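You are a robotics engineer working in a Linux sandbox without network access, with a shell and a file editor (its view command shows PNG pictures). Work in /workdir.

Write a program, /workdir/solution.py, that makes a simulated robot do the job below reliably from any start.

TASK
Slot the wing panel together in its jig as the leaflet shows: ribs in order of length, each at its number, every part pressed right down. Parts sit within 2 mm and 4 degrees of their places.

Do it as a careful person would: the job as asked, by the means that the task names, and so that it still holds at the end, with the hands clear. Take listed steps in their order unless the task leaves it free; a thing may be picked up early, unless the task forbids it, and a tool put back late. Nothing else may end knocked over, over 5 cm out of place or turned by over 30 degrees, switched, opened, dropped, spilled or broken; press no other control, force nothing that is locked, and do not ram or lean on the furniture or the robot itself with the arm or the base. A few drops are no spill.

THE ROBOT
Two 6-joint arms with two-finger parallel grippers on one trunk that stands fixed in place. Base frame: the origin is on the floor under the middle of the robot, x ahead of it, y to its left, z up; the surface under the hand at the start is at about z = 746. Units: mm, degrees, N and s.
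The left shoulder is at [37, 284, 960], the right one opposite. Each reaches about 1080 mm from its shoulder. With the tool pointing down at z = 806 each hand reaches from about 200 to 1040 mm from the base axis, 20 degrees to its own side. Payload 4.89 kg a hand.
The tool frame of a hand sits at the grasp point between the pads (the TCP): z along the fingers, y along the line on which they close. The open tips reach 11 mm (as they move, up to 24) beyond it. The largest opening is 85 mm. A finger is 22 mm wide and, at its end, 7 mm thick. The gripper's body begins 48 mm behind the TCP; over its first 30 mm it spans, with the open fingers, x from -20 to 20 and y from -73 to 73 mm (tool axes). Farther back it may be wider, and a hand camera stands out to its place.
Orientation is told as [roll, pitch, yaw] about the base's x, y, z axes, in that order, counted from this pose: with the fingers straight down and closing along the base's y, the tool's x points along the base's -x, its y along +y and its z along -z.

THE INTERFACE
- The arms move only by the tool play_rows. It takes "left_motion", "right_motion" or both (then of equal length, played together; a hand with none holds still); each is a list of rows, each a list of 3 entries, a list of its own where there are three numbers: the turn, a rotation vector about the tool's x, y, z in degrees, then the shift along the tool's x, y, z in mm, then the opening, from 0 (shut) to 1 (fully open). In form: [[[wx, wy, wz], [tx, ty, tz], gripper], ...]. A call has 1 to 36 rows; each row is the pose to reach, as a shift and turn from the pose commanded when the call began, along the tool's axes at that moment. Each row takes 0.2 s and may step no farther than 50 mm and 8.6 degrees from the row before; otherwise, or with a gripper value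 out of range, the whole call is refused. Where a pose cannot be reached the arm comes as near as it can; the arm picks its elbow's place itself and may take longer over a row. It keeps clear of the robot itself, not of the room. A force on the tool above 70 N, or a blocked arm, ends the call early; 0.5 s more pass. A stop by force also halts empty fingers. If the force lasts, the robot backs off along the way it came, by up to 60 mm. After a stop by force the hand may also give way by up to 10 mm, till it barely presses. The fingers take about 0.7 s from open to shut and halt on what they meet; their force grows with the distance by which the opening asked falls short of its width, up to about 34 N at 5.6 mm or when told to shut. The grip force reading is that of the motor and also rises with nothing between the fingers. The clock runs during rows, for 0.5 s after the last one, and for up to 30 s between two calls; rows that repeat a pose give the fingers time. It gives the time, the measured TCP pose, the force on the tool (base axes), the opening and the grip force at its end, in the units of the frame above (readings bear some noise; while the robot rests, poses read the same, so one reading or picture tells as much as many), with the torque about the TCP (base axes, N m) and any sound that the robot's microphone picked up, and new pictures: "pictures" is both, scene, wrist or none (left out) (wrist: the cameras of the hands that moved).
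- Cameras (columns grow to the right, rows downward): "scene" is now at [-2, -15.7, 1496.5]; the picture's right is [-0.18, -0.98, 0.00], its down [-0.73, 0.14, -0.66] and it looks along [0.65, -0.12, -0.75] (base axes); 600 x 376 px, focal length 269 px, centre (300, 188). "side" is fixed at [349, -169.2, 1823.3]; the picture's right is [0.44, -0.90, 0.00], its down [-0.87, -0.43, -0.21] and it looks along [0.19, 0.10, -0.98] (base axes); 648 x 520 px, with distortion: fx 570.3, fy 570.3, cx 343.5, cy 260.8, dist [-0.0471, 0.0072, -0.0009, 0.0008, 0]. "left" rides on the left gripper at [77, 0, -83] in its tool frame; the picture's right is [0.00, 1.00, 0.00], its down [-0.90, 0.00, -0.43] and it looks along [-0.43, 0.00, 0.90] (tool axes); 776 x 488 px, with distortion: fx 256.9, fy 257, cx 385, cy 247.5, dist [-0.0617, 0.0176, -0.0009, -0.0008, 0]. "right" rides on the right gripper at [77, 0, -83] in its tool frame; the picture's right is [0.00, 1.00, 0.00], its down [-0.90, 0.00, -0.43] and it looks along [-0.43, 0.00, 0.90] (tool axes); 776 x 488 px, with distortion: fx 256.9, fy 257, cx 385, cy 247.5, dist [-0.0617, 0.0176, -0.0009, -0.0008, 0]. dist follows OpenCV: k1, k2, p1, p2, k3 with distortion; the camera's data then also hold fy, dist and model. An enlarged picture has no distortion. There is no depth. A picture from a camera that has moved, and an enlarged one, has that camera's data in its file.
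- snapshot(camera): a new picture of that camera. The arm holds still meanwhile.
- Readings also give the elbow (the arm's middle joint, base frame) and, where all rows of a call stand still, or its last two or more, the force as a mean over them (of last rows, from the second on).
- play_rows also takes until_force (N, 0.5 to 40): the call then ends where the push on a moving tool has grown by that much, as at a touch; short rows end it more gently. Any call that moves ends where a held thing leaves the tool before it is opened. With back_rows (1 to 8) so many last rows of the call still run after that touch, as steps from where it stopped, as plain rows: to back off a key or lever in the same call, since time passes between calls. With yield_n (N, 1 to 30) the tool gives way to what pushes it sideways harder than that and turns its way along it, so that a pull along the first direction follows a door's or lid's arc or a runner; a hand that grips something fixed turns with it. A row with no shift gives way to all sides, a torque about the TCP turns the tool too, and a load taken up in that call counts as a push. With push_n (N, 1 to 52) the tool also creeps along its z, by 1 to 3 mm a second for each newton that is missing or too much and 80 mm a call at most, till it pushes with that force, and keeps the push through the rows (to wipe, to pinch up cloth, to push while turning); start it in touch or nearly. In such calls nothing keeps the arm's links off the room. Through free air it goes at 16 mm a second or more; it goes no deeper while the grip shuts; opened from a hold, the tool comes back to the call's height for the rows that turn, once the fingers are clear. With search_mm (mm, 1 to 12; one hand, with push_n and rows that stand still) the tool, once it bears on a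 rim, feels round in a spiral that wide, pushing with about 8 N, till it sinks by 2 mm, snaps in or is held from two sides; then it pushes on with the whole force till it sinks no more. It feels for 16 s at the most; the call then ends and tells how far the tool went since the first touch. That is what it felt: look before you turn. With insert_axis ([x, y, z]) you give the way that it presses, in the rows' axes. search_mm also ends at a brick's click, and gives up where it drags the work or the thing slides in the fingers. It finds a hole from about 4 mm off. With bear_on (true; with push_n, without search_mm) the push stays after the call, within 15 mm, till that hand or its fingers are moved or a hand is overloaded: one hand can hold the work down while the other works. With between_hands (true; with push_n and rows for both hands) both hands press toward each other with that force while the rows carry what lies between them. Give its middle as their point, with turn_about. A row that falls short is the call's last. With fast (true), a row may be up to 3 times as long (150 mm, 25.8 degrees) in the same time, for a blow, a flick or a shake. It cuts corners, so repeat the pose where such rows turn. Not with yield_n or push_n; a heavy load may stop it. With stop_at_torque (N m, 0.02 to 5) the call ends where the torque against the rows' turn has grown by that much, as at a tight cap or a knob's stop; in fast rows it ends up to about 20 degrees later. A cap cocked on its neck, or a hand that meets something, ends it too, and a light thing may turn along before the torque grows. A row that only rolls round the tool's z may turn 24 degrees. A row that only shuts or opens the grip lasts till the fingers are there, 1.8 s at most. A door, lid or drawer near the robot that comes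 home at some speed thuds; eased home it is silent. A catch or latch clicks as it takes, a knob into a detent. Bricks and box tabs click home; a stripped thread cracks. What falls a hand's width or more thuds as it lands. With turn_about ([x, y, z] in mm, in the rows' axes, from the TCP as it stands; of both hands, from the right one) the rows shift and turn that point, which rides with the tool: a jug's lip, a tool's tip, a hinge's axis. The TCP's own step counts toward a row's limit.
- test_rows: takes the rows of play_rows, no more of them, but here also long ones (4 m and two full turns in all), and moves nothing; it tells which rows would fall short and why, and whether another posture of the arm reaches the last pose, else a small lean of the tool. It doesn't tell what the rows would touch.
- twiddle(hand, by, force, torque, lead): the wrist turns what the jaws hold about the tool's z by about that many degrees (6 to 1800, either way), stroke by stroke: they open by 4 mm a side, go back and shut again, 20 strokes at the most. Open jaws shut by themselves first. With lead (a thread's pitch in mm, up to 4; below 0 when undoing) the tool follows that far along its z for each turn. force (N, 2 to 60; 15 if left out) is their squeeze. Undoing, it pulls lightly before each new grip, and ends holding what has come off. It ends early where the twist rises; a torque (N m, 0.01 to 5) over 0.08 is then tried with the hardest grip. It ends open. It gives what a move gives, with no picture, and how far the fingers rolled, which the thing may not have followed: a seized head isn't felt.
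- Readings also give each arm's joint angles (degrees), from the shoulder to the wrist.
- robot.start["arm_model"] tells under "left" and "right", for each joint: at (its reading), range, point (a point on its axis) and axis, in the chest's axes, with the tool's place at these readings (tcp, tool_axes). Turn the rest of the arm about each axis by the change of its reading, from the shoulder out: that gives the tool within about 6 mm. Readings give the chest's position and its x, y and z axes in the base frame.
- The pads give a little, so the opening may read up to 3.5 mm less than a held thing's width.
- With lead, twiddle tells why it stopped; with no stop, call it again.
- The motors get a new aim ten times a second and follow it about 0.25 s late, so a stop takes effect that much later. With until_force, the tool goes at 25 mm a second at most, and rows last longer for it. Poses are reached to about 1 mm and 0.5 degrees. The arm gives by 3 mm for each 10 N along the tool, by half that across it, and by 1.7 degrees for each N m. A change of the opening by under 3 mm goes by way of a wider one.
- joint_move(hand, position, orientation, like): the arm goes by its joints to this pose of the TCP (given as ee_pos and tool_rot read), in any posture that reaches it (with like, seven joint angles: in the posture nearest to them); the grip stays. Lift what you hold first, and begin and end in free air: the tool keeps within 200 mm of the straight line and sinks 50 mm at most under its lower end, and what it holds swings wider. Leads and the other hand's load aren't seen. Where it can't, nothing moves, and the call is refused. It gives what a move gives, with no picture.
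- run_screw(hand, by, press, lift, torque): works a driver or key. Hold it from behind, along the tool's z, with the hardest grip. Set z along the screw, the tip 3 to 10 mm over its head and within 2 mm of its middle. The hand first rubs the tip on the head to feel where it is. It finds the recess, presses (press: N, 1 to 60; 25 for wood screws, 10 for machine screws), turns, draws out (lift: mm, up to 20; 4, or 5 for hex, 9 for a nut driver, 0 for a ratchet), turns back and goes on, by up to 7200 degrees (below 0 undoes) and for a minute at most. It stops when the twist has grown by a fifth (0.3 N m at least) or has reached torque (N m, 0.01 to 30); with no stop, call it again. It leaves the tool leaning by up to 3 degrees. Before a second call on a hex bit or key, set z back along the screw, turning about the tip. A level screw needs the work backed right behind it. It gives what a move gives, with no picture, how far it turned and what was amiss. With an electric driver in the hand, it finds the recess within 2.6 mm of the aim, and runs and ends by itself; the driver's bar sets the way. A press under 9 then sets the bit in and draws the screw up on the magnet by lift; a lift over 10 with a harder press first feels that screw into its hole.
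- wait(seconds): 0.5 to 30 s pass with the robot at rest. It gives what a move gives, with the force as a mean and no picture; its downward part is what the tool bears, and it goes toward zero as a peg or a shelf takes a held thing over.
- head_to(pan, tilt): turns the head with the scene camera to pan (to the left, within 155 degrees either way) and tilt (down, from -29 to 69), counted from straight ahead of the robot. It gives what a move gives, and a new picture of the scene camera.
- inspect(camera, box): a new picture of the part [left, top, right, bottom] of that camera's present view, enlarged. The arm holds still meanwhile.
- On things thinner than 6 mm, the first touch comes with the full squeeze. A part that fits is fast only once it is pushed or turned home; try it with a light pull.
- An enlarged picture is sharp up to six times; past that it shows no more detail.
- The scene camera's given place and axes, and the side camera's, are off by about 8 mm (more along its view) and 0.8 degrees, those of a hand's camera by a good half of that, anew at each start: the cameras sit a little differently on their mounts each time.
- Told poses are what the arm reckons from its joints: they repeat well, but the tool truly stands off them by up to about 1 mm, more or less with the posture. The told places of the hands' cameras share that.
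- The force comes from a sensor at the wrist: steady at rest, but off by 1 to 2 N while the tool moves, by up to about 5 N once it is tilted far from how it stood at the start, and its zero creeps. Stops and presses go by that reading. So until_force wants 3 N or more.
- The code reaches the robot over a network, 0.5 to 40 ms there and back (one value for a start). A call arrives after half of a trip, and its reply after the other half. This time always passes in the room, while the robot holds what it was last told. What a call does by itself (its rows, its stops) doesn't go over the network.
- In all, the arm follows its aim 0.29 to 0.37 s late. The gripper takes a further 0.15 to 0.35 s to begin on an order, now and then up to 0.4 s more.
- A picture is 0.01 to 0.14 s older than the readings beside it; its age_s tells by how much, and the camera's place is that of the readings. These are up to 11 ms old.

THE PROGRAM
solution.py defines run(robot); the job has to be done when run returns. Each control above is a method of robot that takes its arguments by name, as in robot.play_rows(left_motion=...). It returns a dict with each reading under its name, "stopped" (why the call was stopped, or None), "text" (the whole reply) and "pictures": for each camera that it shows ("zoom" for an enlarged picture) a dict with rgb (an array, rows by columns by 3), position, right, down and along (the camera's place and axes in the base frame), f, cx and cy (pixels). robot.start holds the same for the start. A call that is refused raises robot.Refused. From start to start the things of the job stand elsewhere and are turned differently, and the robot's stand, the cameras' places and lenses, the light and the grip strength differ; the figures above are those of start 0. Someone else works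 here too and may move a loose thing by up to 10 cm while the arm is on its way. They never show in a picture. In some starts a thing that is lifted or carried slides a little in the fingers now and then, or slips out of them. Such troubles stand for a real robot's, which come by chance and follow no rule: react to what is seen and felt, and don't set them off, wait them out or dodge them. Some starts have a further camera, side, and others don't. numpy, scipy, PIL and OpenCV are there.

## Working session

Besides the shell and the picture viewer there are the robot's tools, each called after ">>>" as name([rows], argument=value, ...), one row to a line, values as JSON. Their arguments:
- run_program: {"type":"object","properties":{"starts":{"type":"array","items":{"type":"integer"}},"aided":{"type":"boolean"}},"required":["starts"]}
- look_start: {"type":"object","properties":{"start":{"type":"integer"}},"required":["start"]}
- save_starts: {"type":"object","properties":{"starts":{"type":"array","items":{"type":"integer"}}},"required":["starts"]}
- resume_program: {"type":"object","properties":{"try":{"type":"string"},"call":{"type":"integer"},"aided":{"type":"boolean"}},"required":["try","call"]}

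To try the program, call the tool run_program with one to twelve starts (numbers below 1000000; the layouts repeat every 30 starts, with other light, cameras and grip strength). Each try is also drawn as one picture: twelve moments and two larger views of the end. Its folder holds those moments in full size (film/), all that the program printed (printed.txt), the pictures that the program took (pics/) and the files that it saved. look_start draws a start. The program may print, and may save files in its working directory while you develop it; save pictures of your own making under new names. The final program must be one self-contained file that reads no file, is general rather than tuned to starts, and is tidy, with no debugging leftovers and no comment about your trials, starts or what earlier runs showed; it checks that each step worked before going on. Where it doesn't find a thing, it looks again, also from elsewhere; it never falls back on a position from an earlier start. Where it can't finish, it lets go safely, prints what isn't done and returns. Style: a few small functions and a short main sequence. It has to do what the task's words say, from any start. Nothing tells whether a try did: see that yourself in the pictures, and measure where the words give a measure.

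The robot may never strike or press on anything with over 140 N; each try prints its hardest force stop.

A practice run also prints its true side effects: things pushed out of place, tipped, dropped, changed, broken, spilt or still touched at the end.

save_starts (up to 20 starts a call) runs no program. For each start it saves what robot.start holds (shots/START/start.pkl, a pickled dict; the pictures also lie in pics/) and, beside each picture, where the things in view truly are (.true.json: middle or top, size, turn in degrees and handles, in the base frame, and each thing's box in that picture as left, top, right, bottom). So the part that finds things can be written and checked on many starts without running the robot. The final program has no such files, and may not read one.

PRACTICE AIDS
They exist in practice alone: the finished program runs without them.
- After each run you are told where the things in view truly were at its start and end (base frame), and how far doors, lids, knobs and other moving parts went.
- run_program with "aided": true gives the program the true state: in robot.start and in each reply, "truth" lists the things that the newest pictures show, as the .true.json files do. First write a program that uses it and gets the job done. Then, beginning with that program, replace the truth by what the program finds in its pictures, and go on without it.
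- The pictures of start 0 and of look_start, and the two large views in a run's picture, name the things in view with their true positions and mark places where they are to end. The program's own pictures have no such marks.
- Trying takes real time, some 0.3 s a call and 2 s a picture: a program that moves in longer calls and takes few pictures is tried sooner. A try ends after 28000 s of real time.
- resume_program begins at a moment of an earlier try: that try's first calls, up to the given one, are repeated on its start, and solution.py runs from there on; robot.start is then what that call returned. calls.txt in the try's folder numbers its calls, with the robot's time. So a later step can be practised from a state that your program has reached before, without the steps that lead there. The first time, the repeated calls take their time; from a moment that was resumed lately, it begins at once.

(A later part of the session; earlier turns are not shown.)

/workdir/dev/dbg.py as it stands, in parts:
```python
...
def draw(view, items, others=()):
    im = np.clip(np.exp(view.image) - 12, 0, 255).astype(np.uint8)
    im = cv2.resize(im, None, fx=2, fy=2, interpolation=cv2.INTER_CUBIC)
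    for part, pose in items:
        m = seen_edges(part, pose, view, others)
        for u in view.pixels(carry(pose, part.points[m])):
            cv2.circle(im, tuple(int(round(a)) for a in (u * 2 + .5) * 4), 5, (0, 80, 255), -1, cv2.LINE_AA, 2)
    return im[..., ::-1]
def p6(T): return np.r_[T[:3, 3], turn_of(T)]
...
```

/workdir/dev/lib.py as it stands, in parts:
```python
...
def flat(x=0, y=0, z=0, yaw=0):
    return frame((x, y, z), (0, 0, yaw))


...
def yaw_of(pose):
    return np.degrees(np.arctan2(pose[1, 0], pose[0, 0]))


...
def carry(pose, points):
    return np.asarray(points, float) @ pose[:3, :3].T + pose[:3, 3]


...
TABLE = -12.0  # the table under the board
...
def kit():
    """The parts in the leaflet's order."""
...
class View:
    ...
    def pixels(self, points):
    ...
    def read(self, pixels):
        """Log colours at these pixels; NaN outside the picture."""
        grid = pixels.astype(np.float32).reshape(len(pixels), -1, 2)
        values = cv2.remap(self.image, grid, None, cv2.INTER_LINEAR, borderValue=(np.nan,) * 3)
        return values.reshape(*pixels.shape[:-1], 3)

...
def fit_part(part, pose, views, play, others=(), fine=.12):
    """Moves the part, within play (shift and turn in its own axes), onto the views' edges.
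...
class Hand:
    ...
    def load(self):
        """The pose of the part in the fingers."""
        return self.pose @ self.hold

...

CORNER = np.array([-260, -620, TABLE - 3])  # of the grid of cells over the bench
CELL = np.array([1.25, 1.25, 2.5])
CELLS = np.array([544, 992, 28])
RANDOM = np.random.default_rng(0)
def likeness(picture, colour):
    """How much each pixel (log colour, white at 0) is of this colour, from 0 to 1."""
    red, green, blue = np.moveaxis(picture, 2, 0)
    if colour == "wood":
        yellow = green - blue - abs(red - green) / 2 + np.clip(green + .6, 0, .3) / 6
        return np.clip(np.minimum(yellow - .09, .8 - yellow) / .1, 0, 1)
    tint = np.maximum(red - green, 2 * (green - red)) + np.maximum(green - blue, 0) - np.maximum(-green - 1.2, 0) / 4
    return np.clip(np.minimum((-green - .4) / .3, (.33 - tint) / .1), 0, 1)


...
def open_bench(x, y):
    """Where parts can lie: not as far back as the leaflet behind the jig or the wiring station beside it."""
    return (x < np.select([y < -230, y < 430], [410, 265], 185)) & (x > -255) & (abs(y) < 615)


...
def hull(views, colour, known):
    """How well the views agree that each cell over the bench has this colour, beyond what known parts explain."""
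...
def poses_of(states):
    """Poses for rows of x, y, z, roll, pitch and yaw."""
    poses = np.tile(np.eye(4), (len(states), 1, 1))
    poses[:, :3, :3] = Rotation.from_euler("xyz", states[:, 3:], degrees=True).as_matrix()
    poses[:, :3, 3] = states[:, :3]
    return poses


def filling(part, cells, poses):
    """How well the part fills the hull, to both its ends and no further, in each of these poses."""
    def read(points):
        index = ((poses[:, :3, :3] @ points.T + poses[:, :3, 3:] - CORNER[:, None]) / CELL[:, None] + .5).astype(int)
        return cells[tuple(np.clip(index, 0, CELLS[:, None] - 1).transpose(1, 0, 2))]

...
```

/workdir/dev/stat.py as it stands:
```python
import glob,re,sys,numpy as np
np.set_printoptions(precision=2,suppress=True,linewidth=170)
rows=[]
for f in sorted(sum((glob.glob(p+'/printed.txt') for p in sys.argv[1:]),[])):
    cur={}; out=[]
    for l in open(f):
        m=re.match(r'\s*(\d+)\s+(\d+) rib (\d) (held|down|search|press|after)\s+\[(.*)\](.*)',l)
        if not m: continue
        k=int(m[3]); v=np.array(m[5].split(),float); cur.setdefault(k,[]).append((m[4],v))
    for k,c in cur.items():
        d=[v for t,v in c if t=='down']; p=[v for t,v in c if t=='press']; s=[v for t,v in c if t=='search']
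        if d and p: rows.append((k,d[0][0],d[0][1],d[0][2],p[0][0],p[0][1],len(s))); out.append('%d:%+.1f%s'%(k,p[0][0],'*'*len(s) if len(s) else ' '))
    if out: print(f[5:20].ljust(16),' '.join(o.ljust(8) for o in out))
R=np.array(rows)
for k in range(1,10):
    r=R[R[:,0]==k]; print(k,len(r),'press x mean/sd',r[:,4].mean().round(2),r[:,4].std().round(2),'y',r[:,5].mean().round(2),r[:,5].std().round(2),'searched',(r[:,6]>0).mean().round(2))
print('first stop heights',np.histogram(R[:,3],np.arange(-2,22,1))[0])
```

```bash
cd /workdir; python - <<'E'
s=open('src/f_find.py').read()
s=s.replace('''    tint = np.maximum(red - green, 2 * (green - red)) + np.maximum(green - blue, 0) - np.maximum(-green - 1.2, 0) / 4
    return np.clip(np.minimum((-green - .4) / .3, (.33 - tint) / .1), 0, 1)
''','''    gloom = np.maximum(-green - 1.25, 0) / 4
    tint = np.maximum(red - blue + .13 - gloom, 2 * (green - red) + np.maximum(green - blue, 0)) - gloom
    return np.clip(np.minimum((-green - .4) / .3, (.33 - tint) / .1), 0, 1)
''')
s=s.replace('''    """Where parts can lie: not as far back as the leaflet behind the jig or the wiring station beside it."""
    return (x < np.select([y < -230, y < 430], [410, 265], 185)) & (x > -255) & (abs(y) < 615)''','''    """Where parts can lie: on the table, and not as far back as the leaflet or the wiring station beside it."""
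    return (x < np.select([y < -230, y < 430], [410, 265], 185)) & (x > -255) & (y > -503) & (y < 615)''')
s=s.replace("CORNER = np.array([-260, -620, TABLE - 3])","CORNER = np.array([-260, -520, TABLE - 3])").replace("[544, 992, 28]","[544, 912, 28]")
open('src/f_find.py','w').write(s)
E
dev/build.sh dev/dbg.py; cd dev; cat > t30.py <<'E'
exec(open('/workdir/dev/lib.py').read()); exec(open('/workdir/dev/dbg.py').read())
ims=[]
for run in ('042_start83','042_start237'):
    L=load('/workdir/runs/'+run); K={p.name:p for p in kit()}; p=K['leading edge']
    T=[e for e in L if e['tag']=='survey'][0]['truth']
    e=[e for e in L if e['tag']=='leading edge look'][0]
    pose,s,en=fit_part(p,T[p.name][0],e['views'],(3,3,1,2,.2,.5)); print(run,p6(inv(T[p.name][0])@pose),s,en)
    for v in e['views']:
        for q in (pose,e['pose']):
            im=draw(v,[(p,q)]); u=(v.pixels(carry(pose,[[-100*np.sign(pose[0,0]),0,5]]))[0]*2).astype(int); x0=np.clip(u[0]-100,0,im.shape[1]-200); y0=np.clip(u[1]-200,0,im.shape[0]-400)
            ims.append(cv2.resize(im[y0:y0+400,x0:x0+200],None,fx=2,fy=2))
cv2.imwrite('/workdir/pics/s.png',np.vstack([np.hstack(ims[:4]),np.hstack(ims[4:])]))
E
python t30.py; cat res.py resume.py
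```

```text
042_start83 [-0.23  0.07  0.    2.   -0.07  0.07] 0.9022727272727272 0.9605263157894737
042_start237 [-0.3  -0.09  0.95  1.6  -0.06  0.35] 0.948849104859335 0.8947368421052632

import base64
_H,_P,_A=pickle.loads(base64.b64decode("gASVfBoAAAAAAABdlCh9lCiMA2ppZ5SMFm51bXB5Ll9jb3JlLm11bHRpYXJyYXmUjAxfcmVjb25zdHJ1Y3SUk5SMBW51bXB5lIwHbmRhcnJheZSTlEsAhZRDAWKUh5RSlChLAUsESwSGlGgGjAVkdHlwZZSTlIwCZjiUiYiHlFKUKEsDjAE8lE5OTkr/////Sv////9LAHSUYolDgMHyVi///+8/IupQceHjTL8AAAAAAAAAAOkCwOn2boJAH+pQceHjTD/B8lYv///vPwAAAAAAAAAA/lRsdfIDNEAAAAAAAAAAAAAAAAAAAAAAAQAAAAAA8D++3GZ5noKHQAAAAAAAAAAAAAAAAAAAAAAAAAAAAAAAAAAAAAAAAPA/lHSUYowFbW91bnSUaAVoCEsAhZRoCoeUUpQoSwFLBEsEhpRoEolDgHC1P4Hy/+8/4rjwj6GQZz8szx+biI9hP3VN8OfCFOa/5IyivyOhZ79Hm9YW6f/vPzIhXjrEIW4/Jfjj2qAD9r+Kq1+TS3lhv7JWQR2vLm6/0Rm+/uz/7z8281pEuuQBwAAAAAAAAAAAAAAAAAAAAAAAAAAAAAAAAAAAAAAAAPA/lHSUYowFd2hpdGWUaAVoCEsAhZRoCoeUUpQoSwFLA4WUaA+MAmY0lImIh5RSlChLA2gTTk5OSv////9K/////0sAdJRiiUMMZAWxQAdRrkAv8ahAlHSUYowFZm9jYWyUaAVoCEsAhZRoCoeUUpQoSwFLAoWUaBKJQxBmZmZmZg5wQAAAAAAAEHBAlHSUYowGY2VudHJllGgFaAhLAIWUaAqHlFKUKEsBSwKFlGgSiUMQAAAAAAAIeEAAAAAAAOBuQJR0lGKMBHNpemWUaAVoCEsAhZRoCoeUUpQoSwFLAoWUaA+MAmk4lImIh5RSlChLA2gTTk5OSv////9K/////0sAdJRiiUMQCAMAAAAAAADoAQAAAAAAAJR0lGKMBGJhc2WUaAVoCEsAhZRoCoeUUpQoSwFLA4WUaBKJQxgAAAAAAABOQM3MzMzMPHpAMzMzMzP/jUCUdJRidX2UKGgCaAVoCEsAhZRoCoeUUpQoSwFLBEsEhpRoEolDgK/eQw/Z/+8/NXG0KfX1eL8AAAAAAAAAAKsNdn5rdYJANHG0KfX1eD+v3kMP2f/vPwAAAAAAAAAAjWo6/hX7MkAAAAAAAAAAAAAAAAAAAAAA////////7z+GO+eO34KHQAAAAAAAAAAAAAAAAAAAAAAAAAAAAAAAAAAAAAAAAPA/lHSUYmgXaAVoCEsAhZRoCoeUUpQoSwFLBEsEhpRoEolDgG0TRxw+/+8/U5dK1eYiiT8SNSGZUfl3P8ykPMQopBXAy8T2cWodib9GCHLUXv/vP6DDGufA0l2/Xsvp9iYe9L8gXuAHRhB4v16sthz/pFw/qPSCmtj/7z/NASLa48MXwAAAAAAAAAAAAAAAAAAAAAAAAAAAAAAAAAAAAAAAAPA/lHSUYmgeaAVoCEsAhZRoCoeUUpQoSwFLA4WUaCWJQwwdH61APFaqQGfUpUCUdJRiaCloBWgISwCFlGgKh5RSlChLAUsChZRoEolDEGZmZmZmDnBAAAAAAAAQcECUdJRiaDBoBWgISwCFlGgKh5RSlChLAUsChZRoEolDEAAAAAAACHhAAAAAAADgbkCUdJRiaDdoBWgISwCFlGgKh5RSlChLAUsChZRoPolDEAgDAAAAAAAA6AEAAAAAAACUdJRiaEJoBWgISwCFlGgKh5RSlChLAUsDhZRoEolDGAAAAAAAAE5AMzMzMzNDesAzMzMzM/+NQJR0lGJ1ZX2UKIwJbWFpbiBzcGFylGgFaAhLAIWUaAqHlFKUKEsBSwRLBIaUaBKJQ4BtQXFWK0ZMv6UnmyDM/++/jc5InV2XfD+jyInjku43QCMwqEP+/+8/rV+OkxsOTL8l9bv//3dPPyejZ8PXA9E/t0VA46pFT7+XFk+AOph8P9X34/DL/+8/EAJBLz36jD8AAAAAAAAAAAAAAAAAAAAAAAAAAAAAAAAAAAAAAADwP5R0lGJoA4wGc2NhbGFylJOUaA+MAmIxlImIh5RSlChLA4wBfJROTk5K/////0r/////SwB0lGJDAQGUhpRSlE6HlIwJcmVhciBz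cGFylGgFaAhLAIWUaAqHlFKUKEsBSwRLBIaUaBKJQ4B0y4MF4upGvze5XFzY/++/Bzx+vjEFeT/hK8yLPoNRQC5rmHH//+8//zoySlrgRr8zoz9o8TYrP+4Sa8tB4Ng/+lbgyLenKr+XHTZKWAV5P4dYGNTY/+8/IkHPivrFvz8AAAAAAAAAAAAAAAAAAAAAAAAAAAAAAAAAAAAAAADwP5R0lGJohU6HlIwMbGVhZGluZyBlZGdllGgFaAhLAIWUaAqHlFKUKEsBSwRLBIaUaBKJQ4BsLaOuarBBP1zK9pDY/++/qRBss1gFeb/LC9hQ/JgUwIA0xbH//+8/JSTvZoOwQT/KP7r1b52PvrLMyVXkA9E/tCoZG4ujzT5AGIRtWAV5v+0YMd/Y/+8/fBgI5fI4wj8AAAAAAAAAAAAAAAAAAAAAAAAAAAAAAAAAAAAAAADwP5R0lGJohU6HlIwNdHJhaWxpbmcgZWRnZZRoBWgISwCFlGgKh5RSlChLAUsESwSGlGgSiUOAtRuB0R89zT9GV2EQaSfvvwAAAAAAAAAACTzJTuL7YUBGV2EQaSfvP7UbgdEfPc0/AAAAAAAAAAA60dDoj6O1vwAAAAAAAAAAAAAAAAAAAAAAAAAAAADwPwAAAAAAAAAAAAAAAAAAAAAAAAAAAAAAAAAAAAAAAAAAAAAAAAAA8D+UdJRiaIVOh5SMBXJpYiAxlGgFaAhLAIWUaAqHlFKUKEsBSwRLBIaUaA+MAmY4lImIh5RSlChLA2gTTk5OSv////9K/////0sAdJRiiUOA7X7/H///7z+egUE7H1A6P3fX9fwW40q/zu16sUTDRkAKvYq0FTg6v3FQJqP8/+8/JtXPPkOZXD8IzuU24fRiQD4LFTL16Eo/W2N5/OGXXL+nxGIZ/P/vP3HDRMr2qOu/AAAAAAAAAAAAAAAAAAAAAAAAAAAAAAAAAAAAAAAA8D+UdJRiaIVoBWgISwCFlGgKh5RSlChLAUsESwSGlGimiUOAAMT6unKMVT96Eqgv/v/vPwOgJUqTvZU8JcQ3F0ApWcB6Eqgv/v/vvwDE+rpyjFU/YLjDp6lH/TsAfLHW8/q8vwAAAAAAAAAAX0aehZS9lbwAAAAAAADwPwAAAAAAACjAAAAAAAAAAAAAAAAAAAAAAAAAAAAAAAAAAAAAAAAA8D+UdJRih5SMBXJpYiAylGgFaAhLAIWUaAqHlFKUKEsBSwRLBIaUaKaJQ4C2mrKz+P/vPwqy7O/RDyW/ao5VlGCSZT/a6yhyYARHQN3V2fSQQCM/pxcsKeP/7z9AUfCa63h1P/XR3E6VmVxA1ah0YhGUZb/1IMvhfnh1v9Ipkenb/+8/e2ysVgpzob8AAAAAAAAAAAAAAAAAAAAAAAAAAAAAAAAAAAAAAADwP5R0lGJohWgFaAhLAIWUaAqHlFKUKEsBSwRLBIaUaBKJQ4ChLzaSzP/vP3+iQEJnpCG/B1uOkRqufL/si46NrsxGQFccNoxmnyE/qTcF+///7z8A0h/BM9L2vokV3u0MiVxAsXpmVhuufD9ZDzJiWdX1PpGn8pbM/+8/UgUQynuYNkAAAAAAAAAAAAAAAAAAAAAAAAAAAAAAAAAAAAAAAADwP5R0lGKHlIwFcmliIDOUaAVoCEsAhZRoCoeUUpQoSwFLBEsEhpRopolDgMhCk9jY/+8/Zaa1AG/1eD/BfLlvCwU+PxzUljs41UZAL0cDoRD3eL+Z/GphzP/vP1UtLH1/eGw/Rc+SpNPsUkBTWuEzj6E8v0ubBIs3fmy/yg5YHfP/7z+kqOSg5BnivwAAAAAAAAAAAAAAAAAAAAAAAAAAAAAAAAAAAAAAAPA/lHSUYmiFaAVoCEsAhZRoCoeUUpQoSwFLBEsEhpRopolDgAB8Cv4GelY/GJLMBv7/77/xhxbmYDt/PI217OVh9VjAGJLMBv7/7z8AfAr+BnpWP+ADBi3t7+W7AEFBB3sW0L8AAAAAAAAAAHDpKdNiO388AAAAAAAA8D8AAAAAAAAowAAAAAAAAAAAAAAAAAAAAAAAAAAAAAAAAAAAAAAAAPA/lHSUYoeUjAVyaWIgNJRoBWgISwCFlGgKh5RSlChLAUsESwSGlGgPjAJmOJSJiIeUUpQoSwNoE05OTkr/////Sv////9LAHSUYolDgGw9EgbV/+8/97UEPzi7eT8NbXvZMTRUv4wmHdNhJkdAEL8KTBW6eb8TEaXR1f/vP4f32N0v3Uw/ZYMoy8wMQ0C1g2bkTEtUPy/iAgsQnEy/ehWFl/3/7z/NHcWzQSghvwAAAAAAAAAAAAAAAAAAAAAAAAAAAAAAAAAAAAAAAPA/lHSUYmiFaAVoCEsAhZRoCoeUUpQoSwFLBEsEhpRo1IlDgACQ+/rV8VG/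atv4yBkcnj8VoYjyc/zvv94n/6cP/VjAwRn9vf7/77+PJhJWe+IAv0nL1XnZ71E/WJuSBnHMvD8AAAAAAAAAAGHiZzR1/O8/MGX29xocnj+0A3NZcQAkwAAAAAAAAAAAAAAAAAAAAAAAAAAAAAAAAAAAAAAAAPA/lHSUYoeUjAVyaWIgNZRoBWgISwCFlGgKh5RSlChLAUsESwSGlGjUiUOAfMCFr/3/7z/GqEMlIuNWv/orTns8kkA/ZpA5YUkLR0Bfwu2ER+FWP6GVvyf9/+8/+XdfHmCeTD+JHwaaPmjXP+MZOgR3nEC/iYYUc3GYTL/3dJfu/v/vP2ck148ByMY/AAAAAAAAAAAAAAAAAAAAAAAAAAAAAAAAAAAAAAAA8D+UdJRiaIVoBWgISwCFlGgKh5RSlChLAUsESwSGlGjUiUOAye/lsdWDmT+fsCIfWWPvP2R71gsJtcg//tW4JYs/WMDRShADbP3vv0sc09ihdZg/2vVmkApmfz81zOuw6QXQP7c6dG1302c/WelDvU25yL/ulOvrsWXvP5cHnmL5HCzAAAAAAAAAAAAAAAAAAAAAAAAAAAAAAAAAAAAAAAAA8D+UdJRih5SMBXJpYiA2lGgFaAhLAIWUaAqHlFKUKEsBSwRLBIaUaNSJQ4Dk+zdY6v/vP+1DfPcfjnC/2McCcdYEYb9mBP8nKtdGQDbqg4mAhnA/O+38JeL/7z/Mbf0mYZpsv+c2/wL/PUPALZsYBV8iYT8mSgfkuYhsP7Kh37Du/+8/oPxZyrQT5r8AAAAAAAAAAAAAAAAAAAAAAAAAAAAAAAAAAAAAAADwP5R0lGJohWgFaAhLAIWUaAqHlFKUKEsBSwRLBIaUaNSJQ4AAPObVN5Zav534C2WD26C/ULI/O4z77z8+nEnniTRZwJNkJD39/++/I2u5svwCDD+lHJIqh5Jav0C9L6p1Y+o/AAAAAAAAAAAAMrn9jvvvv9DLatmE26C/2WsNJx5bIsAAAAAAAAAAAAAAAAAAAAAAAAAAAAAAAAAAAAAAAADwP5R0lGKHlIwFcmliIDeUaAVoCEsAhZRoCoeUUpQoSwFLBEsEhpRo1IlDgC0uOQiM/e8/PpROJvA6Vz/AINCK6wOZPzMioI8UAEdA+YjxeUTcVr9iYLgH/f/vP8adsWFy1U6/jCYWnwYAU8BV9kzBQgSZv1k8EiYntU0/EtdGNo397z/kveLo/IvdvwAAAAAAAAAAAAAAAAAAAAAAAAAAAAAAAAAAAAAAAPA/lHSUYmiFaAVoCEsAhZRoCoeUUpQoSwFLBEsEhpRoEolDgMTMg0X//+8/UuncFwvvSr9IFFwD0R0iP0+vLqWwgEdAR+6LEwvvSj9ZoKRK///vP4SkKkQef34+WFt9Pvv2UsBSdwhq0R0iv2eSbf85iik8USzf+v//7z/scbyIKDU3QAAAAAAAAAAAAAAAAAAAAAAAAAAAAAAAAAAAAAAAAPA/lHSUYoeUjAVyaWIgOJROiWgFaAhLAIWUaAqHlFKUKEsBSwRLBIaUaBKJQ4BLbw2v/P/vPzJydfghXDY/67wAmG6YXD9eEP3SikZGQH8CGL0fXDa//o/A4P//7z86wTC1IPujvrl05qEDFEPAWRjts26YXL/FpUOt7MhCOy7cTM78/+8/eEixaTTARkAAAAAAAAAAAAAAAAAAAAAAAAAAAAAAAAAAAAAAAADwP5R0lGKHlIwFcmliIDmUaAVoCEsAhZRoCoeUUpQoSwFLBEsEhpRoEolDgICONfr//+8/jOVbRlJAI78AAAAAAAAAAJU41kyAGUVAmOVbRlJAIz+AjjX6///vPwAAAAAAAAAADF809BnydEAAAAAAAAAAAAAAAAAAAAAAAAAAAAAA8D8AAAAAAAAAAAAAAAAAAAAAAAAAAAAAAAAAAAAAAAAAAAAAAAAAAPA/lHSUYolOh5SMCHRvcCBzcGFylGgFaAhLAIWUaAqHlFKUKEsBSwRLBIaUaBKJQ4DxBxDk///vv2/9dKFvJDU/AAAAAAAAAAAKNQEFKNtdQHL9dKFvJDW/8QcQ5P//778AAAAAAAAAAMxD0aqYY3LAAAAAAAAAAAAAAAAAAAAAAP///////+8/AAAAAAAAAAAAAAAAAAAAAAAAAAAAAAAAAAAAAAAAAAAAAAAAAADwP5R0lGKJToeUdX2UKIwEbGVmdJR9lCiMAmF0lF2UKEdAIvCj1wo9cUdAMFcKPXCj10cAAAAAAAAAAEdAVZmZmZmZmkdAWbPXCj1wpEdAVoHrhR64UkdAIvXCj1wo9mWMBXJhbmdllF2UKF2UKEfAZUAAAAAAAEdAZUAAAAAAAGVdlChHwFfAAAAAAABHQFwAAAAAAABlXZQoRwAAAAAAAAAARwAAAAAA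AAAAZV2UKEdAAAAAAAAAAEdAZIAAAAAAAGVdlChHwFCAAAAAAABHQHEQAAAAAABlXZQoR8BlQAAAAAAAR0BlQAAAAAAAZV2UKEfAZeAAAAAAAEdAZeAAAAAAAGVljAVwb2ludJRdlChdlChHQE4AAAAAAABHQHpAAAAAAABHAAAAAAAAAABlXZQoR0BCpmZmZmZmR0BxvmZmZmZmRwAAAAAAAAAAZV2UKEdAQqZmZmZmZkdAcb5mZmZmZkcAAAAAAAAAAGVdlChHQGYZmZmZmZpHQHiWZmZmZmZHQHl8zMzMzM1lXZQoR0CBTzMzMzMzR0B0qAAAAAAAR0B0FMzMzMzNZV2UKEdAgKgAAAAAAEdAaaZmZmZmZkdAdBTMzMzMzWVdlChHQIO+ZmZmZmZHQGeZmZmZmZpHQGuwAAAAAABlZYwEYXhpc5RdlChdlChHAAAAAAAAAABHAAAAAAAAAABHv/AAAAAAAABlXZQoRz/FDlYEGJN1Rz/vkJa7mMfjRwAAAAAAAAAAZV2UKEcAAAAAAAAAAEcAAAAAAAAAAEcAAAAAAAAAAGVdlChHP8UOVgQYk3VHP++QlruYx+NHAAAAAAAAAABlXZQoR7/FDlYEGJN1R7/vkJa7mMfjRwAAAAAAAAAAZV2UKEc/75CWu5jH40e/xQ5WBBiTdUc/UgW8AaNuL2VdlChHv1OpKjBVMmFHvzo24uscQy1HP/AAAAAAAABlZYwGc2xpZGVzlF2UKImJiYmJiYlljAN0Y3CUXZQoR0CDwAAAAAAAR0BnnMzMzMzNR0BT2ZmZmZmaZYwJdG9vbF9heGVzlF2UKF2UKEe/8AAAAAAAAEe/Gjbi6xxDLUe/U6kqMFUyYWVdlChHvxo24uscQy1HP/AAAAAAAABHPzo24uscQy1lXZQoRz9TqSowVTJhRz86NuLrHEMtR7/wAAAAAAAAZWV1jAVyaWdodJR9lChqJAEAAF2UKEfAJ/XCj1wo9kdAKaj1wo9cKUcAAAAAAAAAAEdAVomZmZmZmkdAWbwo9cKPXEdAVn9cKPXCj0fAJ/rhR64Ue2VqJgEAAF2UKF2UKEfAZUAAAAAAAEdAZUAAAAAAAGVdlChHwFfAAAAAAABHQFwAAAAAAABlXZQoRwAAAAAAAAAARwAAAAAAAAAAZV2UKEdAAAAAAAAAAEdAZIAAAAAAAGVdlChHwFCAAAAAAABHQHEQAAAAAABlXZQoR8BlQAAAAAAAR0BlQAAAAAAAZV2UKEfAZeAAAAAAAEdAZeAAAAAAAGVlai8BAABdlChdlChHQE4AAAAAAABHwHpAAAAAAABHAAAAAAAAAABlXZQoR0BWLMzMzMzNR8Bx0AAAAAAARwAAAAAAAAAAZV2UKEdAVizMzMzMzUfAcdAAAAAAAEcAAAAAAAAAAGVdlChHQGM5mZmZmZpHwHsMzMzMzM1HQHnmZmZmZmZlXZQoR0CAezMzMzMzR8CAAMzMzMzNR0B0ZmZmZmZmZV2UKEdAgU5mZmZmZkfAeDzMzMzMzUdAdGZmZmZmZmVdlChHQIRczMzMzM1HwHmJmZmZmZpHQGxJmZmZmZplZWo4AQAAXZQoXZQoRwAAAAAAAAAARwAAAAAAAAAARz/wAAAAAAAAZV2UKEc/ypXp4bCJoEc/701qFh5PdkcAAAAAAAAAAGVdlChHAAAAAAAAAABHAAAAAAAAAABHAAAAAAAAAABlXZQoRz/KlenhsImgRz/vTWoWHk92RwAAAAAAAAAAZV2UKEe/ypXp4bCJoEe/701qFh5PdkcAAAAAAAAAAGVdlChHv+9NahYeT3ZHP8qV6eGwiaBHP0bwBo24usdlXZQoR79DqSowVTJhRz8zqSowVTJhR7/wAAAAAAAAZWVqQQEAAF2UKImJiYmJiYllakMBAABdlChHQIRcAAAAAABHwHmIAAAAAABHQFUTMzMzMzNlakUBAABdlChdlChHv/AAAAAAAABHAAAAAAAAAABHP0OpKjBVMmFlXZQoRwAAAAAAAAAARz/wAAAAAAAARz8zqSowVTJhZV2UKEe/Q6kqMFUyYUc/M6kqMFUyYUe/8AAAAAAAAGVldXWHlC4="));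 _kit=kit
def kit():
    parts=_kit()
    for p in parts: p.pose,p.done,p.last=(*_P[p.name],None)[:3]
    return parts
def set_up(robot):
    robot.start=dict(robot.start,arm_model=_A); robot.start.setdefault("chest position",[0,0,960]); robot.n=763
    hands=[Hand(robot,s,np.eye(4)) for s in ("left","right")]
    for h,o,d in zip(hands,hands[::-1],_H): h.other=o; h.__dict__.update(d); h.gap=min(85,h.opening)
    return hands
exec(open('/workdir/dev/lib.py').read()); exec(open('/workdir/dev/dbg.py').read())
import sys,base64
L=pickle.load(open('/workdir/runs/'+sys.argv[1]+'/views.pkl','rb')); N=int(sys.argv[2])
hands=[e for e in L if e['tag']=='hands'][0]['hands']; st=[e for e in L if e['tag']=='state' and e['n']<=N][-1]
print('state of call',st['n'],[n for n,v in st['parts'].items() if v[1]])
blob=base64.b64encode(pickle.dumps((hands,st['parts'],pickle.load(open('/workdir/shots/0/start.pkl','rb'))['arm_model']))).decode()
open('/workdir/dev/res.py','w').write(f'''
import base64
_H,_P,_A=pickle.loads(base64.b64decode("{blob}")); _kit=kit
def kit():
    parts=_kit()
    for p in parts: p.pose,p.done,p.last=(*_P[p.name],None)[:3]
    return parts
def set_up(robot):
    robot.start=dict(robot.start,arm_model=_A); robot.start.setdefault("chest position",[0,0,960]); robot.n={N}
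    hands=[Hand(robot,s,np.eye(4)) for s in ("left","right")]
    for h,o,d in zip(hands,hands[::-1],_H): h.other=o; h.__dict__.update(d); h.gap=min(85,h.opening)
    return hands
''')
```

View /workdir/pics/s.png

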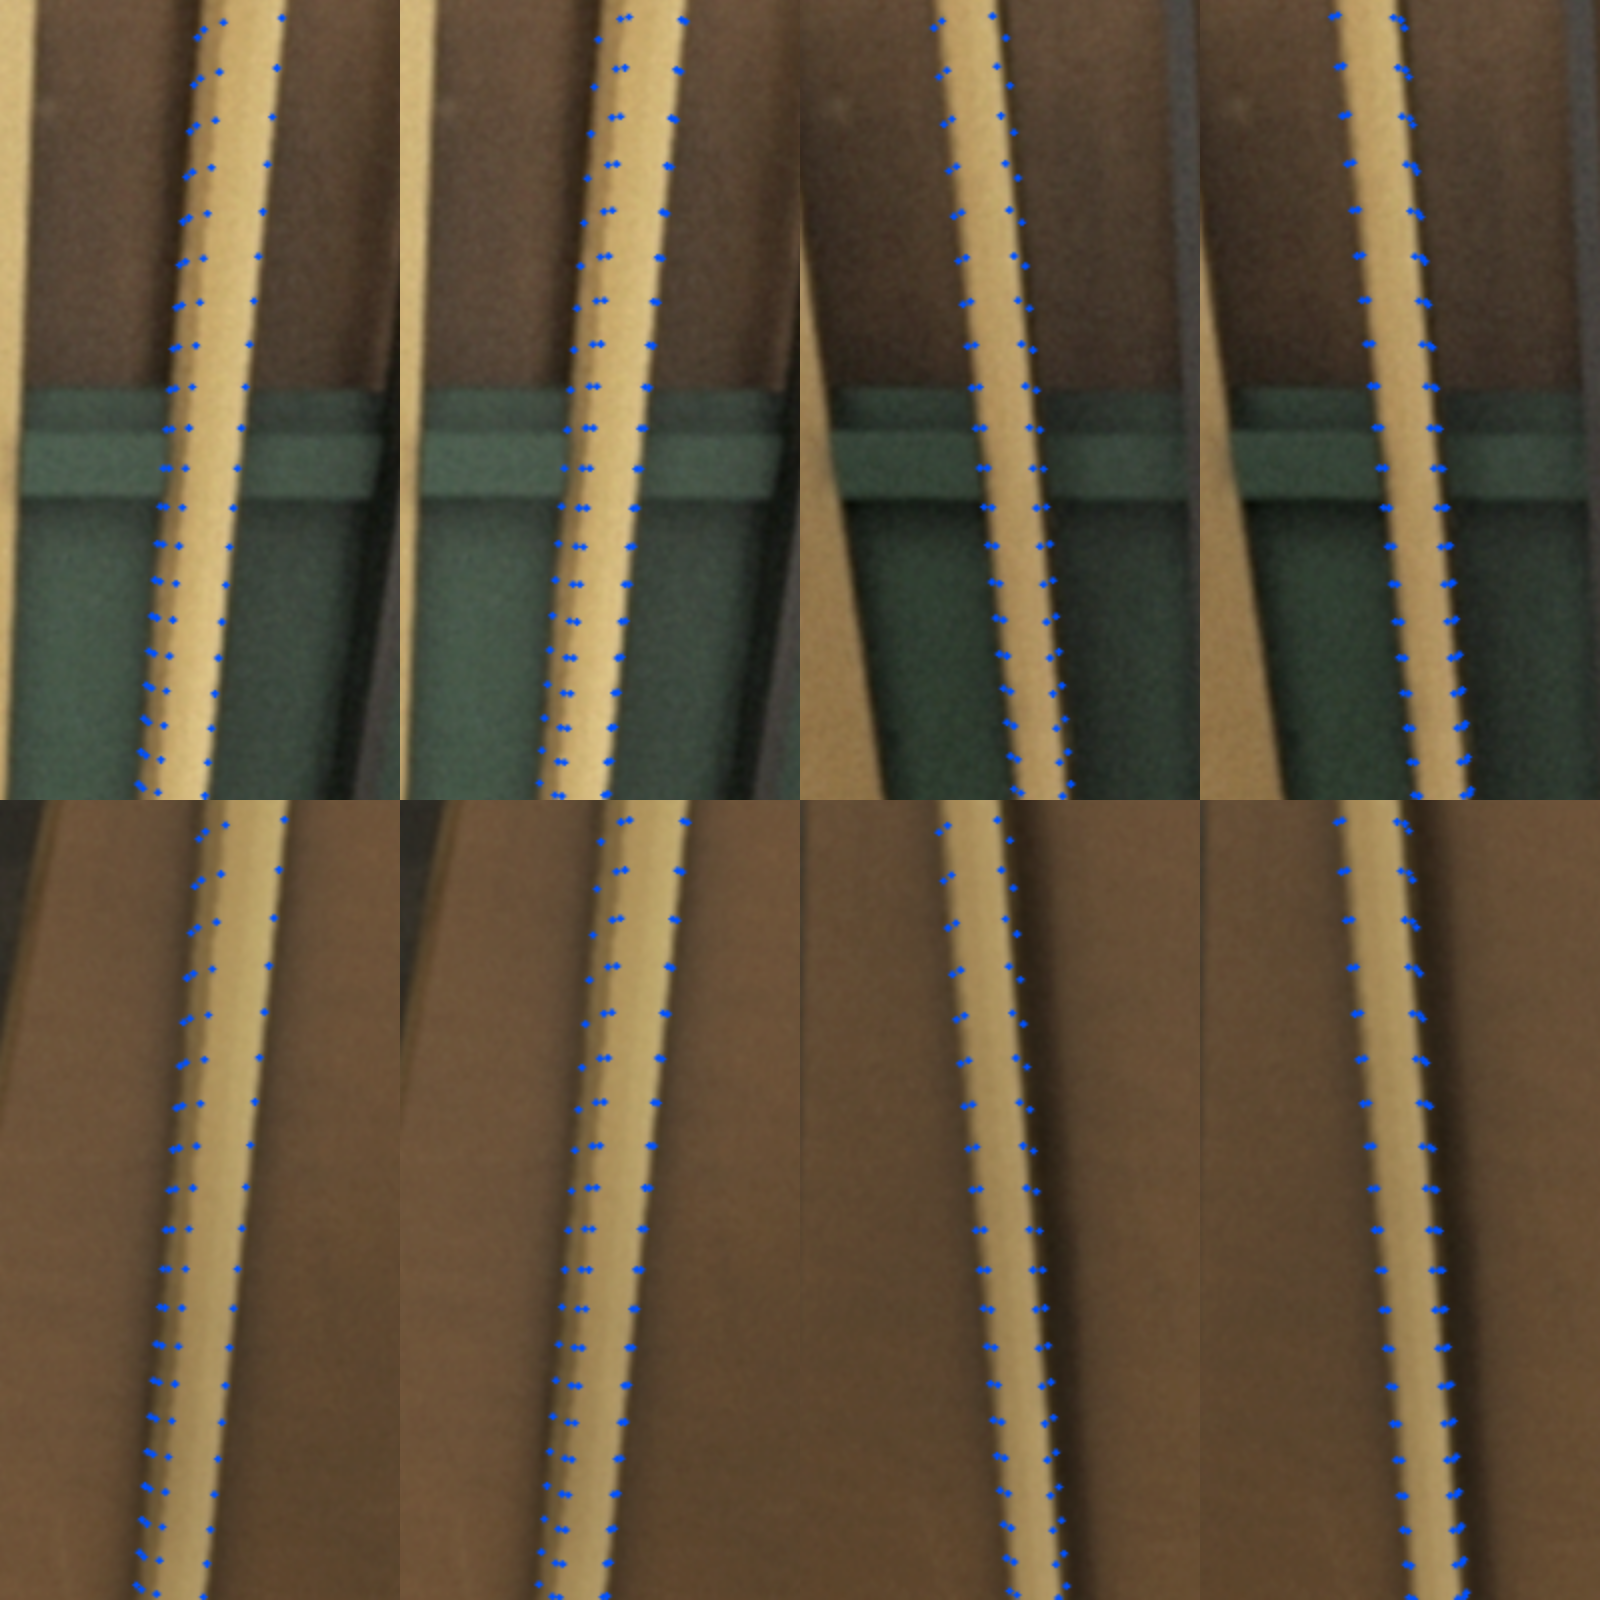

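```bash
cd /workdir/dev; cat > t31.py <<'E'
exec(open('/workdir/dev/lib.py').read()); exec(open('/workdir/dev/dbg.py').read())
import glob
from multiprocessing import Pool
def one(d):
    e=[e for e in load(d) if e['tag']=='survey'][0]; T=e['truth']; K={p.name:p for p in kit()}; s=d[-10:].ljust(11)
    cells=hull(e['views'],'wood',[])
    for n in ('leading edge','trailing edge','main spar','rear spar'):
        p=K[n]; s+=' |'
        for y in ((0,180) if n=='leading edge' else (0,)):
            pose=T[n][0]@flat(yaw=y); pose[2,3]=0 if pose[2,3]>-5 else TABLE
            st=RANDOM.normal(0,1,(200,6))*[2,.7,0,0,0,.2]+np.r_[pose[:3,3],0,0,yaw_of(pose)]
            q,a,b=fit_part(p,pose,e['views'],(5,2,0,0,0,.6),[],fine=.4); f=filling(p,cells,poses_of(st)).max()
            s+='  %.2f+%.2f+%.2f=%.2f'%(f,a,b/2,f+a+b/2)
    return s
if __name__=='__main__':
    for t in Pool(2).imap(one,sorted(glob.glob('sv/*'))+sorted(glob.glob('../runs/042_*'))): print(t,flush=True)
E
OMP_NUM_THREADS=1 python t31.py
```

```text
sv/202      |  0.84+0.93+0.46=2.23  0.70+0.53+0.40=1.63 |  0.95+0.85+0.50=2.31 |  0.82+0.81+0.40=2.03 |  0.95+0.77+0.34=2.06
sv/203      |  0.82+0.66+0.34=1.82  0.73+0.70+0.40=1.83 |  0.94+0.70+0.35=1.98 |  0.79+0.73+0.38=1.91 |  0.91+0.71+0.37=1.99
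sv/215      |  0.84+0.71+0.41=1.96  0.70+0.66+0.40=1.76 |  0.96+0.72+0.45=2.12 |  0.71+0.74+0.35=1.79 |  0.86+0.77+0.40=2.04
sv/220      |  0.87+0.58+0.35=1.80  0.76+0.64+0.36=1.76 |  0.94+0.67+0.40=2.00 |  0.75+0.72+0.34=1.80 |  0.86+0.70+0.30=1.86
sv/227      |  0.84+0.63+0.36=1.83  0.74+0.73+0.37=1.84 |  0.96+0.66+0.43=2.05 |  0.71+0.72+0.37=1.81 |  0.88+0.85+0.41=2.14
sv/237      |  0.71+0.55+0.25=1.51  0.58+0.55+0.32=1.45 |  0.92+0.66+0.25=1.83 |  0.64+0.72+0.33=1.69 |  0.78+0.63+0.38=1.80
sv/239      |  0.85+0.89+0.48=2.22  0.73+0.59+0.42=1.75 |  0.94+0.77+0.50=2.21 |  0.76+0.69+0.30=1.74 |  0.89+0.75+0.34=1.99
sv/248      |  0.59+0.85+0.43=1.87  0.59+0.73+0.47=1.79 |  0.90+0.77+0.50=2.17 |  0.81+0.72+0.35=1.88 |  0.91+0.75+0.32=1.98
sv/259      |  0.56+0.63+0.38=1.57  0.55+0.56+0.20=1.31 |  0.87+0.76+0.45=2.07 |  0.70+0.70+0.35=1.75 |  0.91+0.77+0.30=1.98
sv/266      |  0.77+0.77+0.33=1.87  0.62+0.58+0.28=1.48 |  0.90+0.82+0.49=2.21 |  0.70+0.72+0.28=1.70 |  0.76+0.79+0.31=1.87
sv/74       |  0.86+0.62+0.36=1.83  0.77+0.69+0.30=1.76 |  0.96+0.75+0.46=2.17 |  0.73+0.71+0.30=1.75 |  0.91+0.72+0.29=1.91
sv/83       |  0.84+0.52+0.27=1.62  0.69+0.64+0.32=1.66 |  0.94+0.68+0.35=1.97 |  0.72+0.61+0.37=1.71 |  0.85+0.70+0.35=1.90
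2_start220  |  0.86+0.56+0.29=1.70  0.73+0.66+0.35=1.74 |  0.94+0.64+0.37=1.95 |  0.74+0.65+0.35=1.74 |  0.86+0.74+0.35=1.94
2_start237  |  0.73+0.52+0.20=1.45  0.61+0.62+0.30=1.53 |  0.88+0.69+0.29=1.86 |  0.66+0.71+0.30=1.67 |  0.78+0.62+0.36=1.76
2_start239  |  0.82+0.89+0.46=2.18  0.73+0.64+0.40=1.77 |  0.95+0.82+0.50=2.27 |  0.78+0.76+0.39=1.93 |  0.89+0.77+0.37=2.03
2_start248  |  0.67+0.82+0.43=1.92  0.66+0.76+0.46=1.89 |  0.85+0.76+0.50=2.11 |  0.81+0.77+0.35=1.93 |  0.89+0.75+0.35=1.99
2_start259  |  0.52+0.61+0.40=1.53  0.54+0.49+0.41=1.44 |  0.89+0.74+0.43=2.06 |  0.71+0.72+0.34=1.76 |  0.87+0.79+0.28=1.94
2_start266  |  0.84+0.85+0.36=2.05  0.68+0.45+0.25=1.38 |  0.95+0.81+0.48=2.24 |  0.83+0.77+0.37=1.97 |  0.89+0.87+0.37=2.14
42_start74  |  0.84+0.56+0.36=1.76  0.72+0.70+0.34=1.76 |  0.95+0.72+0.49=2.15 |  0.76+0.72+0.33=1.80 |  0.88+0.70+0.29=1.87
42_start83  |  0.83+0.49+0.23=1.55  0.68+0.62+0.31=1.62 |  0.93+0.61+0.25=1.80 |  0.76+0.61+0.35=1.72 |  0.79+0.58+0.33=1.70
```

```bash
cd /workdir; grep -h -E " (edge|spar) after " runs/0[234]*/printed.txt | sed -E 's/\[.*\]//' | awk '{print $3,$4,$(NF-1),$NF}' | sort | awk '{k=$1" "$2; a[k]=a[k]" "$3"/"$4} END{for(k in a) print k":"a[k]}' | cut -c1-420; echo; grep -h -E "rib . after " runs/0[234]*/printed.txt | awk '{print $(NF-1)"/"$NF}' | sort | head -20 | tr '\n' ' '; echo;  grep -h -E "edge check " runs/0[234]*/printed.txt | sed -E 's/\[.*\]//' | awk '{print $3,$4,$(NF-1),$NF}' | sort | awk '{k=$1" "$2; a[k]=a[k]" "$3"/"$4} END{for(k in a) print k":"a[k]}' | cut -c1-620
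```

```text
top spar: 0.94/0.80 0.95/1.00 0.95/1.00 0.96/0.87 0.97/0.90 0.97/0.94 0.97/1.00 0.97/1.00 0.98/1.00 0.99/0.90 0.99/1.00 0.99/1.00 0.99/1.00 1.00/1.00 1.00/1.00 1.00/1.00 1.00/1.00 1.00/1.00 1.00/1.00
leading edge: 0.59/0.69 0.60/0.62 0.85/1.00 0.85/1.00 0.88/0.91 0.93/1.00 0.95/0.94 0.95/1.00 0.95/1.00 0.96/1.00 0.96/1.00 0.96/1.00 0.97/0.91 0.97/0.94 0.97/0.94 0.98/0.78 0.98/0.91 0.98/0.91 0.98/0.91 0.98/1.00 0.98/1.00 0.98/1.00 0.99/0.91 0.99/1.00
main spar: 0.93/0.91 0.94/0.92 0.95/0.84 0.95/0.85 0.95/0.85 0.95/0.86 0.95/0.90 0.95/0.91 0.96/0.79 0.96/0.85 0.96/0.91 0.96/0.92 0.96/0.96 0.97/0.81 0.97/0.90 0.97/0.90 0.97/0.90 0.97/0.90 0.97/0.90 0.98/0.87 0.99/0.91 0.99/0.91
trailing edge: 0.90/1.00 0.92/1.00 0.93/0.90 0.93/0.93 0.94/0.85 0.95/1.00 0.95/1.00 0.95/1.00 0.96/0.90 0.96/0.93 0.96/0.93 0.96/0.95 0.97/0.93 0.97/0.93 0.97/0.93 0.97/0.95 0.97/0.95 0.97/1.00 0.98/0.95 0.98/1.00 0.99/1.00 0.99/1.00 1.00/0.86
rear spar: 0.93/0.47 0.94/0.53 0.94/0.83 0.96/0.84 0.96/0.84 0.96/0.86 0.97/0.73 0.97/0.80 0.97/0.81 0.97/0.82 0.97/0.84 0.97/0.88 0.97/0.89 0.97/0.96 0.97/0.97 0.98/0.74 0.98/0.77 0.98/0.87 0.98/0.88 0.98/0.89 0.99/0.74 0.99/0.81 0.99/0.89 0.99/0.90

0.65/0.81 0.66/0.80 0.66/0.88 0.67/0.98 0.70/0.56 0.71/0.75 0.73/0.93 0.73/0.98 0.76/0.79 0.77/0.77 0.78/0.68 0.78/0.82 0.78/0.83 0.78/0.85 0.78/0.96 0.79/0.69 0.79/0.71 0.79/0.83 0.79/0.86 0.80/0.41 
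leading edge: 0.50/0.57 0.55/0.56 0.56/0.73 0.59/0.76 0.60/0.58 0.60/0.64 0.61/0.73 0.62/0.67 0.63/0.67 0.63/0.73 0.63/0.80 0.64/0.69 0.64/0.74 0.64/0.77 0.64/0.78 0.64/0.79 0.64/0.83 0.65/0.52 0.65/0.75 0.65/0.78 0.66/0.53 0.66/0.66 0.66/0.71 0.66/0.74 0.66/0.77 0.66/0.77 0.66/0.78 0.67/0.52 0.67/0.63 0.67/0.70 0.67/0.77 0.67/0.79 0.68/0.62 0.68/0.66 0.68/0.68 0.68/0.70 0.68/0.72 0.69/0.61 0.69/0.62 0.69/0.67 0.69/0.73 0.69/0.74 0.69/0.75 0.69/0.75 0.69/0.76 0.69/0.78 0.69/0.78 0.70/0.56 0.70/0.64 0.70/0.64 0.70/0.66 0.70/0.70 0.71/0.53 0.71/0.58 0.71/0.63 0.71/0.64 0.71/0.66 0.71/0.67 0.71/0.69 0.71/0.75 0.71/0
trailing edge: 0.37/0.44 0.37/0.50 0.38/0.55 0.39/0.53 0.40/0.56 0.41/0.59 0.42/0.49 0.44/0.56 0.44/0.58 0.44/0.72 0.45/0.52 0.45/0.61 0.45/0.74 0.48/0.51 0.48/0.60 0.49/0.72 0.50/0.63 0.50/0.73 0.52/0.60 0.53/0.65 0.54/0.53 0.55/0.74 0.56/0.62 0.56/0.77 0.57/0.66 0.57/0.70 0.58/0.49 0.58/0.69 0.58/0.73 0.59/0.60 0.59/0.68 0.59/0.72 0.59/0.73 0.60/0.64 0.60/0.70 0.60/0.74 0.60/0.76 0.60/0.76 0.61/0.62 0.61/0.62 0.61/0.64 0.61/0.66 0.61/0.74 0.62/0.61 0.62/0.62 0.62/0.63 0.63/0.61 0.63/0.76 0.64/0.63 0.64/0.67 0.64/0.70 0.64/0.71 0.65/0.60 0.65/0.70 0.65/0.72 0.65/0.85 0.66/0.59 0.66/0.67 0.66/0.68 0.67/0.61 0.67/
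```

```bash
cd /workdir; cat >> dev/stat.py <<'E'
for lo,hi in ((-2,-.4),(-.4,-.15),(-.15,.1),(.1,.3),(.3,.5),(.5,2)):
    r=R[(R[:,1]>=lo)&(R[:,1]<hi)]; print(lo,hi,len(r),'blocked',(r[:,6]>0).mean().round(2))
b=R[R[:,6]>0]; print('blocked: x at stop',b[:,1].mean().round(2),b[:,1].std().round(2),'final-stop',np.sort(b[:,4]-b[:,1]).round(1))
b=R[R[:,6]==0]; print('direct: x',b[:,1].mean().round(2),b[:,1].std().round(2))
b=R[R[:,6]>0]; print(np.c_[b[:,3],b[:,4]-b[:,1],b[:,5]-b[:,2]][np.argsort(b[:,3])].round(1).tolist())
E
python dev/stat.py 'runs/02*' 'runs/03*' 'runs/04*' | tail -14
```

```text
8 20 press x mean/sd 0.47 0.55 y -0.12 0.39 searched 0.6
9 20 press x mean/sd 0.22 0.53 y -0.08 0.38 searched 0.55
first stop heights [ 1 58 35  3  0  0  2  9  4 10 53 10  2  0  0  0  0  1  0  0  0  0  0]
-2 -0.4 7 blocked 0.86
-0.4 -0.15 26 blocked 0.62
-0.15 0.1 51 blocked 0.51
0.1 0.3 51 blocked 0.43
0.3 0.5 33 blocked 0.42
0.5 2 20 blocked 0.4
blocked: x at stop 0.07 0.3 final-stop [-1.4 -1.3 -1.2 -1.2 -1.1 -1.1 -1.  -1.  -0.9 -0.9 -0.9 -0.8 -0.7 -0.7 -0.7 -0.7 -0.7 -0.6 -0.6 -0.6 -0.5 -0.5 -0.5 -0.4 -0.4 -0.4 -0.4 -0.4 -0.3 -0.2 -0.2 -0.2 -0.1
 -0.1 -0.  -0.   0.   0.   0.1  0.1  0.2  0.2  0.2  0.2  0.3  0.3  0.3  0.3  0.3  0.4  0.4  0.4  0.5  0.5  0.5  0.5  0.5  0.5  0.5  0.5  0.6  0.6  0.6  0.6  0.7  0.8
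  0.9  0.9  0.9  0.9  0.9  1.   1.   1.   1.   1.1  1.1  1.1  1.1  1.1  1.1  1.1  1.2  1.2  1.2  1.3  1.4  1.4  1.4  1.4  1.7  1.7]
direct: x 0.18 0.26
[[1.6, 0.6, -0.5], [4.9, 1.2, -0.3], [5.0, -0.2, -0.4], [5.2, -0.6, -0.1], [5.2, 0.0, -0.2], [5.3, -0.7, 0.8], [5.4, 1.1, -0.7], [5.6, -0.2, -0.4], [5.7, 0.6, 0.4], [5.8, -0.8, -0.6], [5.8, 0.1, 1.7], [5.9, -1.1, 0.7], [6.4, 0.9, 0.1], [6.5, 0.2, -0.3], [6.6, -0.9, 0.5], [6.8, 0.5, 0.8], [7.0, -0.7, -1.9], [7.1, -1.0, -0.4], [7.4, -0.5, -0.7], [7.5, -1.1, -0.1], [7.6, -0.0, 0.4], [7.6, -0.3, 0.7], [7.7, -1.0, -0.2], [7.7, -0.4, 0.6], [7.7, 0.5, -0.3], [7.9, -0.5, 1.0], [8.0, -0.6, -1.5], [8.1, 0.9, -1.0], [8.1, 0.2, 0.3], [8.1, -0.0, 0.3], [8.1, -0.2, -0.2], [8.2, 0.4, 0.3], [8.2, -0.9, 0.4], [8.2, 0.5, -0.2], [8.2, -0.1, -1.2], [8.2, 0.1, -1.2], [8.2, -0.5, -0.6], [8.3, 0.5, -0.5], [8.3, -1.2, 0.1], [8.3, -0.4, -0.5], [8.3, -0.7, 0.1], [8.3, 0.5, -0.1], [8.3, 0.3, -0.6], [8.3, 1.1, 1.1], [8.3, 0.9, 0.8], [8.4, 0.5, -0.9], [8.4, 1.3, 0.3], [8.4, 1.4, -0.1], [8.4, 0.4, -0.8], [8.4, 1.2, -0.1], [8.4, -0.4, 0.7], [8.4, 0.5, 0.2], [8.4, 1.0, -0.1], [8.5, 1.4, -0.0], [8.5, -0.4, 0.2], [8.6, 1.0, -0.7], [8.6, 1.1, -0.2], [8.6, 0.3, 0.1], [8.6, 0.7, -0.0], [8.6, -1.3, -0.2], [8.6, 1.2, 0.6], [8.6, 0.9, 0.2], [8.7, -0.7, 0.2], [8.7, 1.1, 0.4], [8.7, 1.0, -0.2], [8.7, 0.0, 0.0], [8.7, 0.2, -0.6], [8.7, 1.1, -0.2], [8.7, 1.4, -0.1], [8.8, 0.4, -0.3], [8.8, 1.4, -1.2], [8.8, -1.4, -1.5], [8.9, -1.2, -0.8], [8.9, 0.8, -1.2], [8.9, 1.7, 0.6], [8.9, 0.6, -1.2], [8.9, 1.1, -0.7], [9.0, -0.4, 0.3], [9.0, -0.6, -0.7], [9.0, 0.9, 0.7], [9.1, 0.3, -1.0], [9.1, -0.7, 0.1], [9.1, 0.3, 0.7], [9.2, 0.5, 0.2], [9.2, 1.7, 0.2], [9.4, 0.2, 0.1], [9.6, 1.0, -0.4], [9.7, 1.1, -0.5], [9.7, 0.6, -0.3], [10.1, 0.3, -1.0], [10.3, -0.1, -0.9], [15.4, -0.9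, -1.7]]
```

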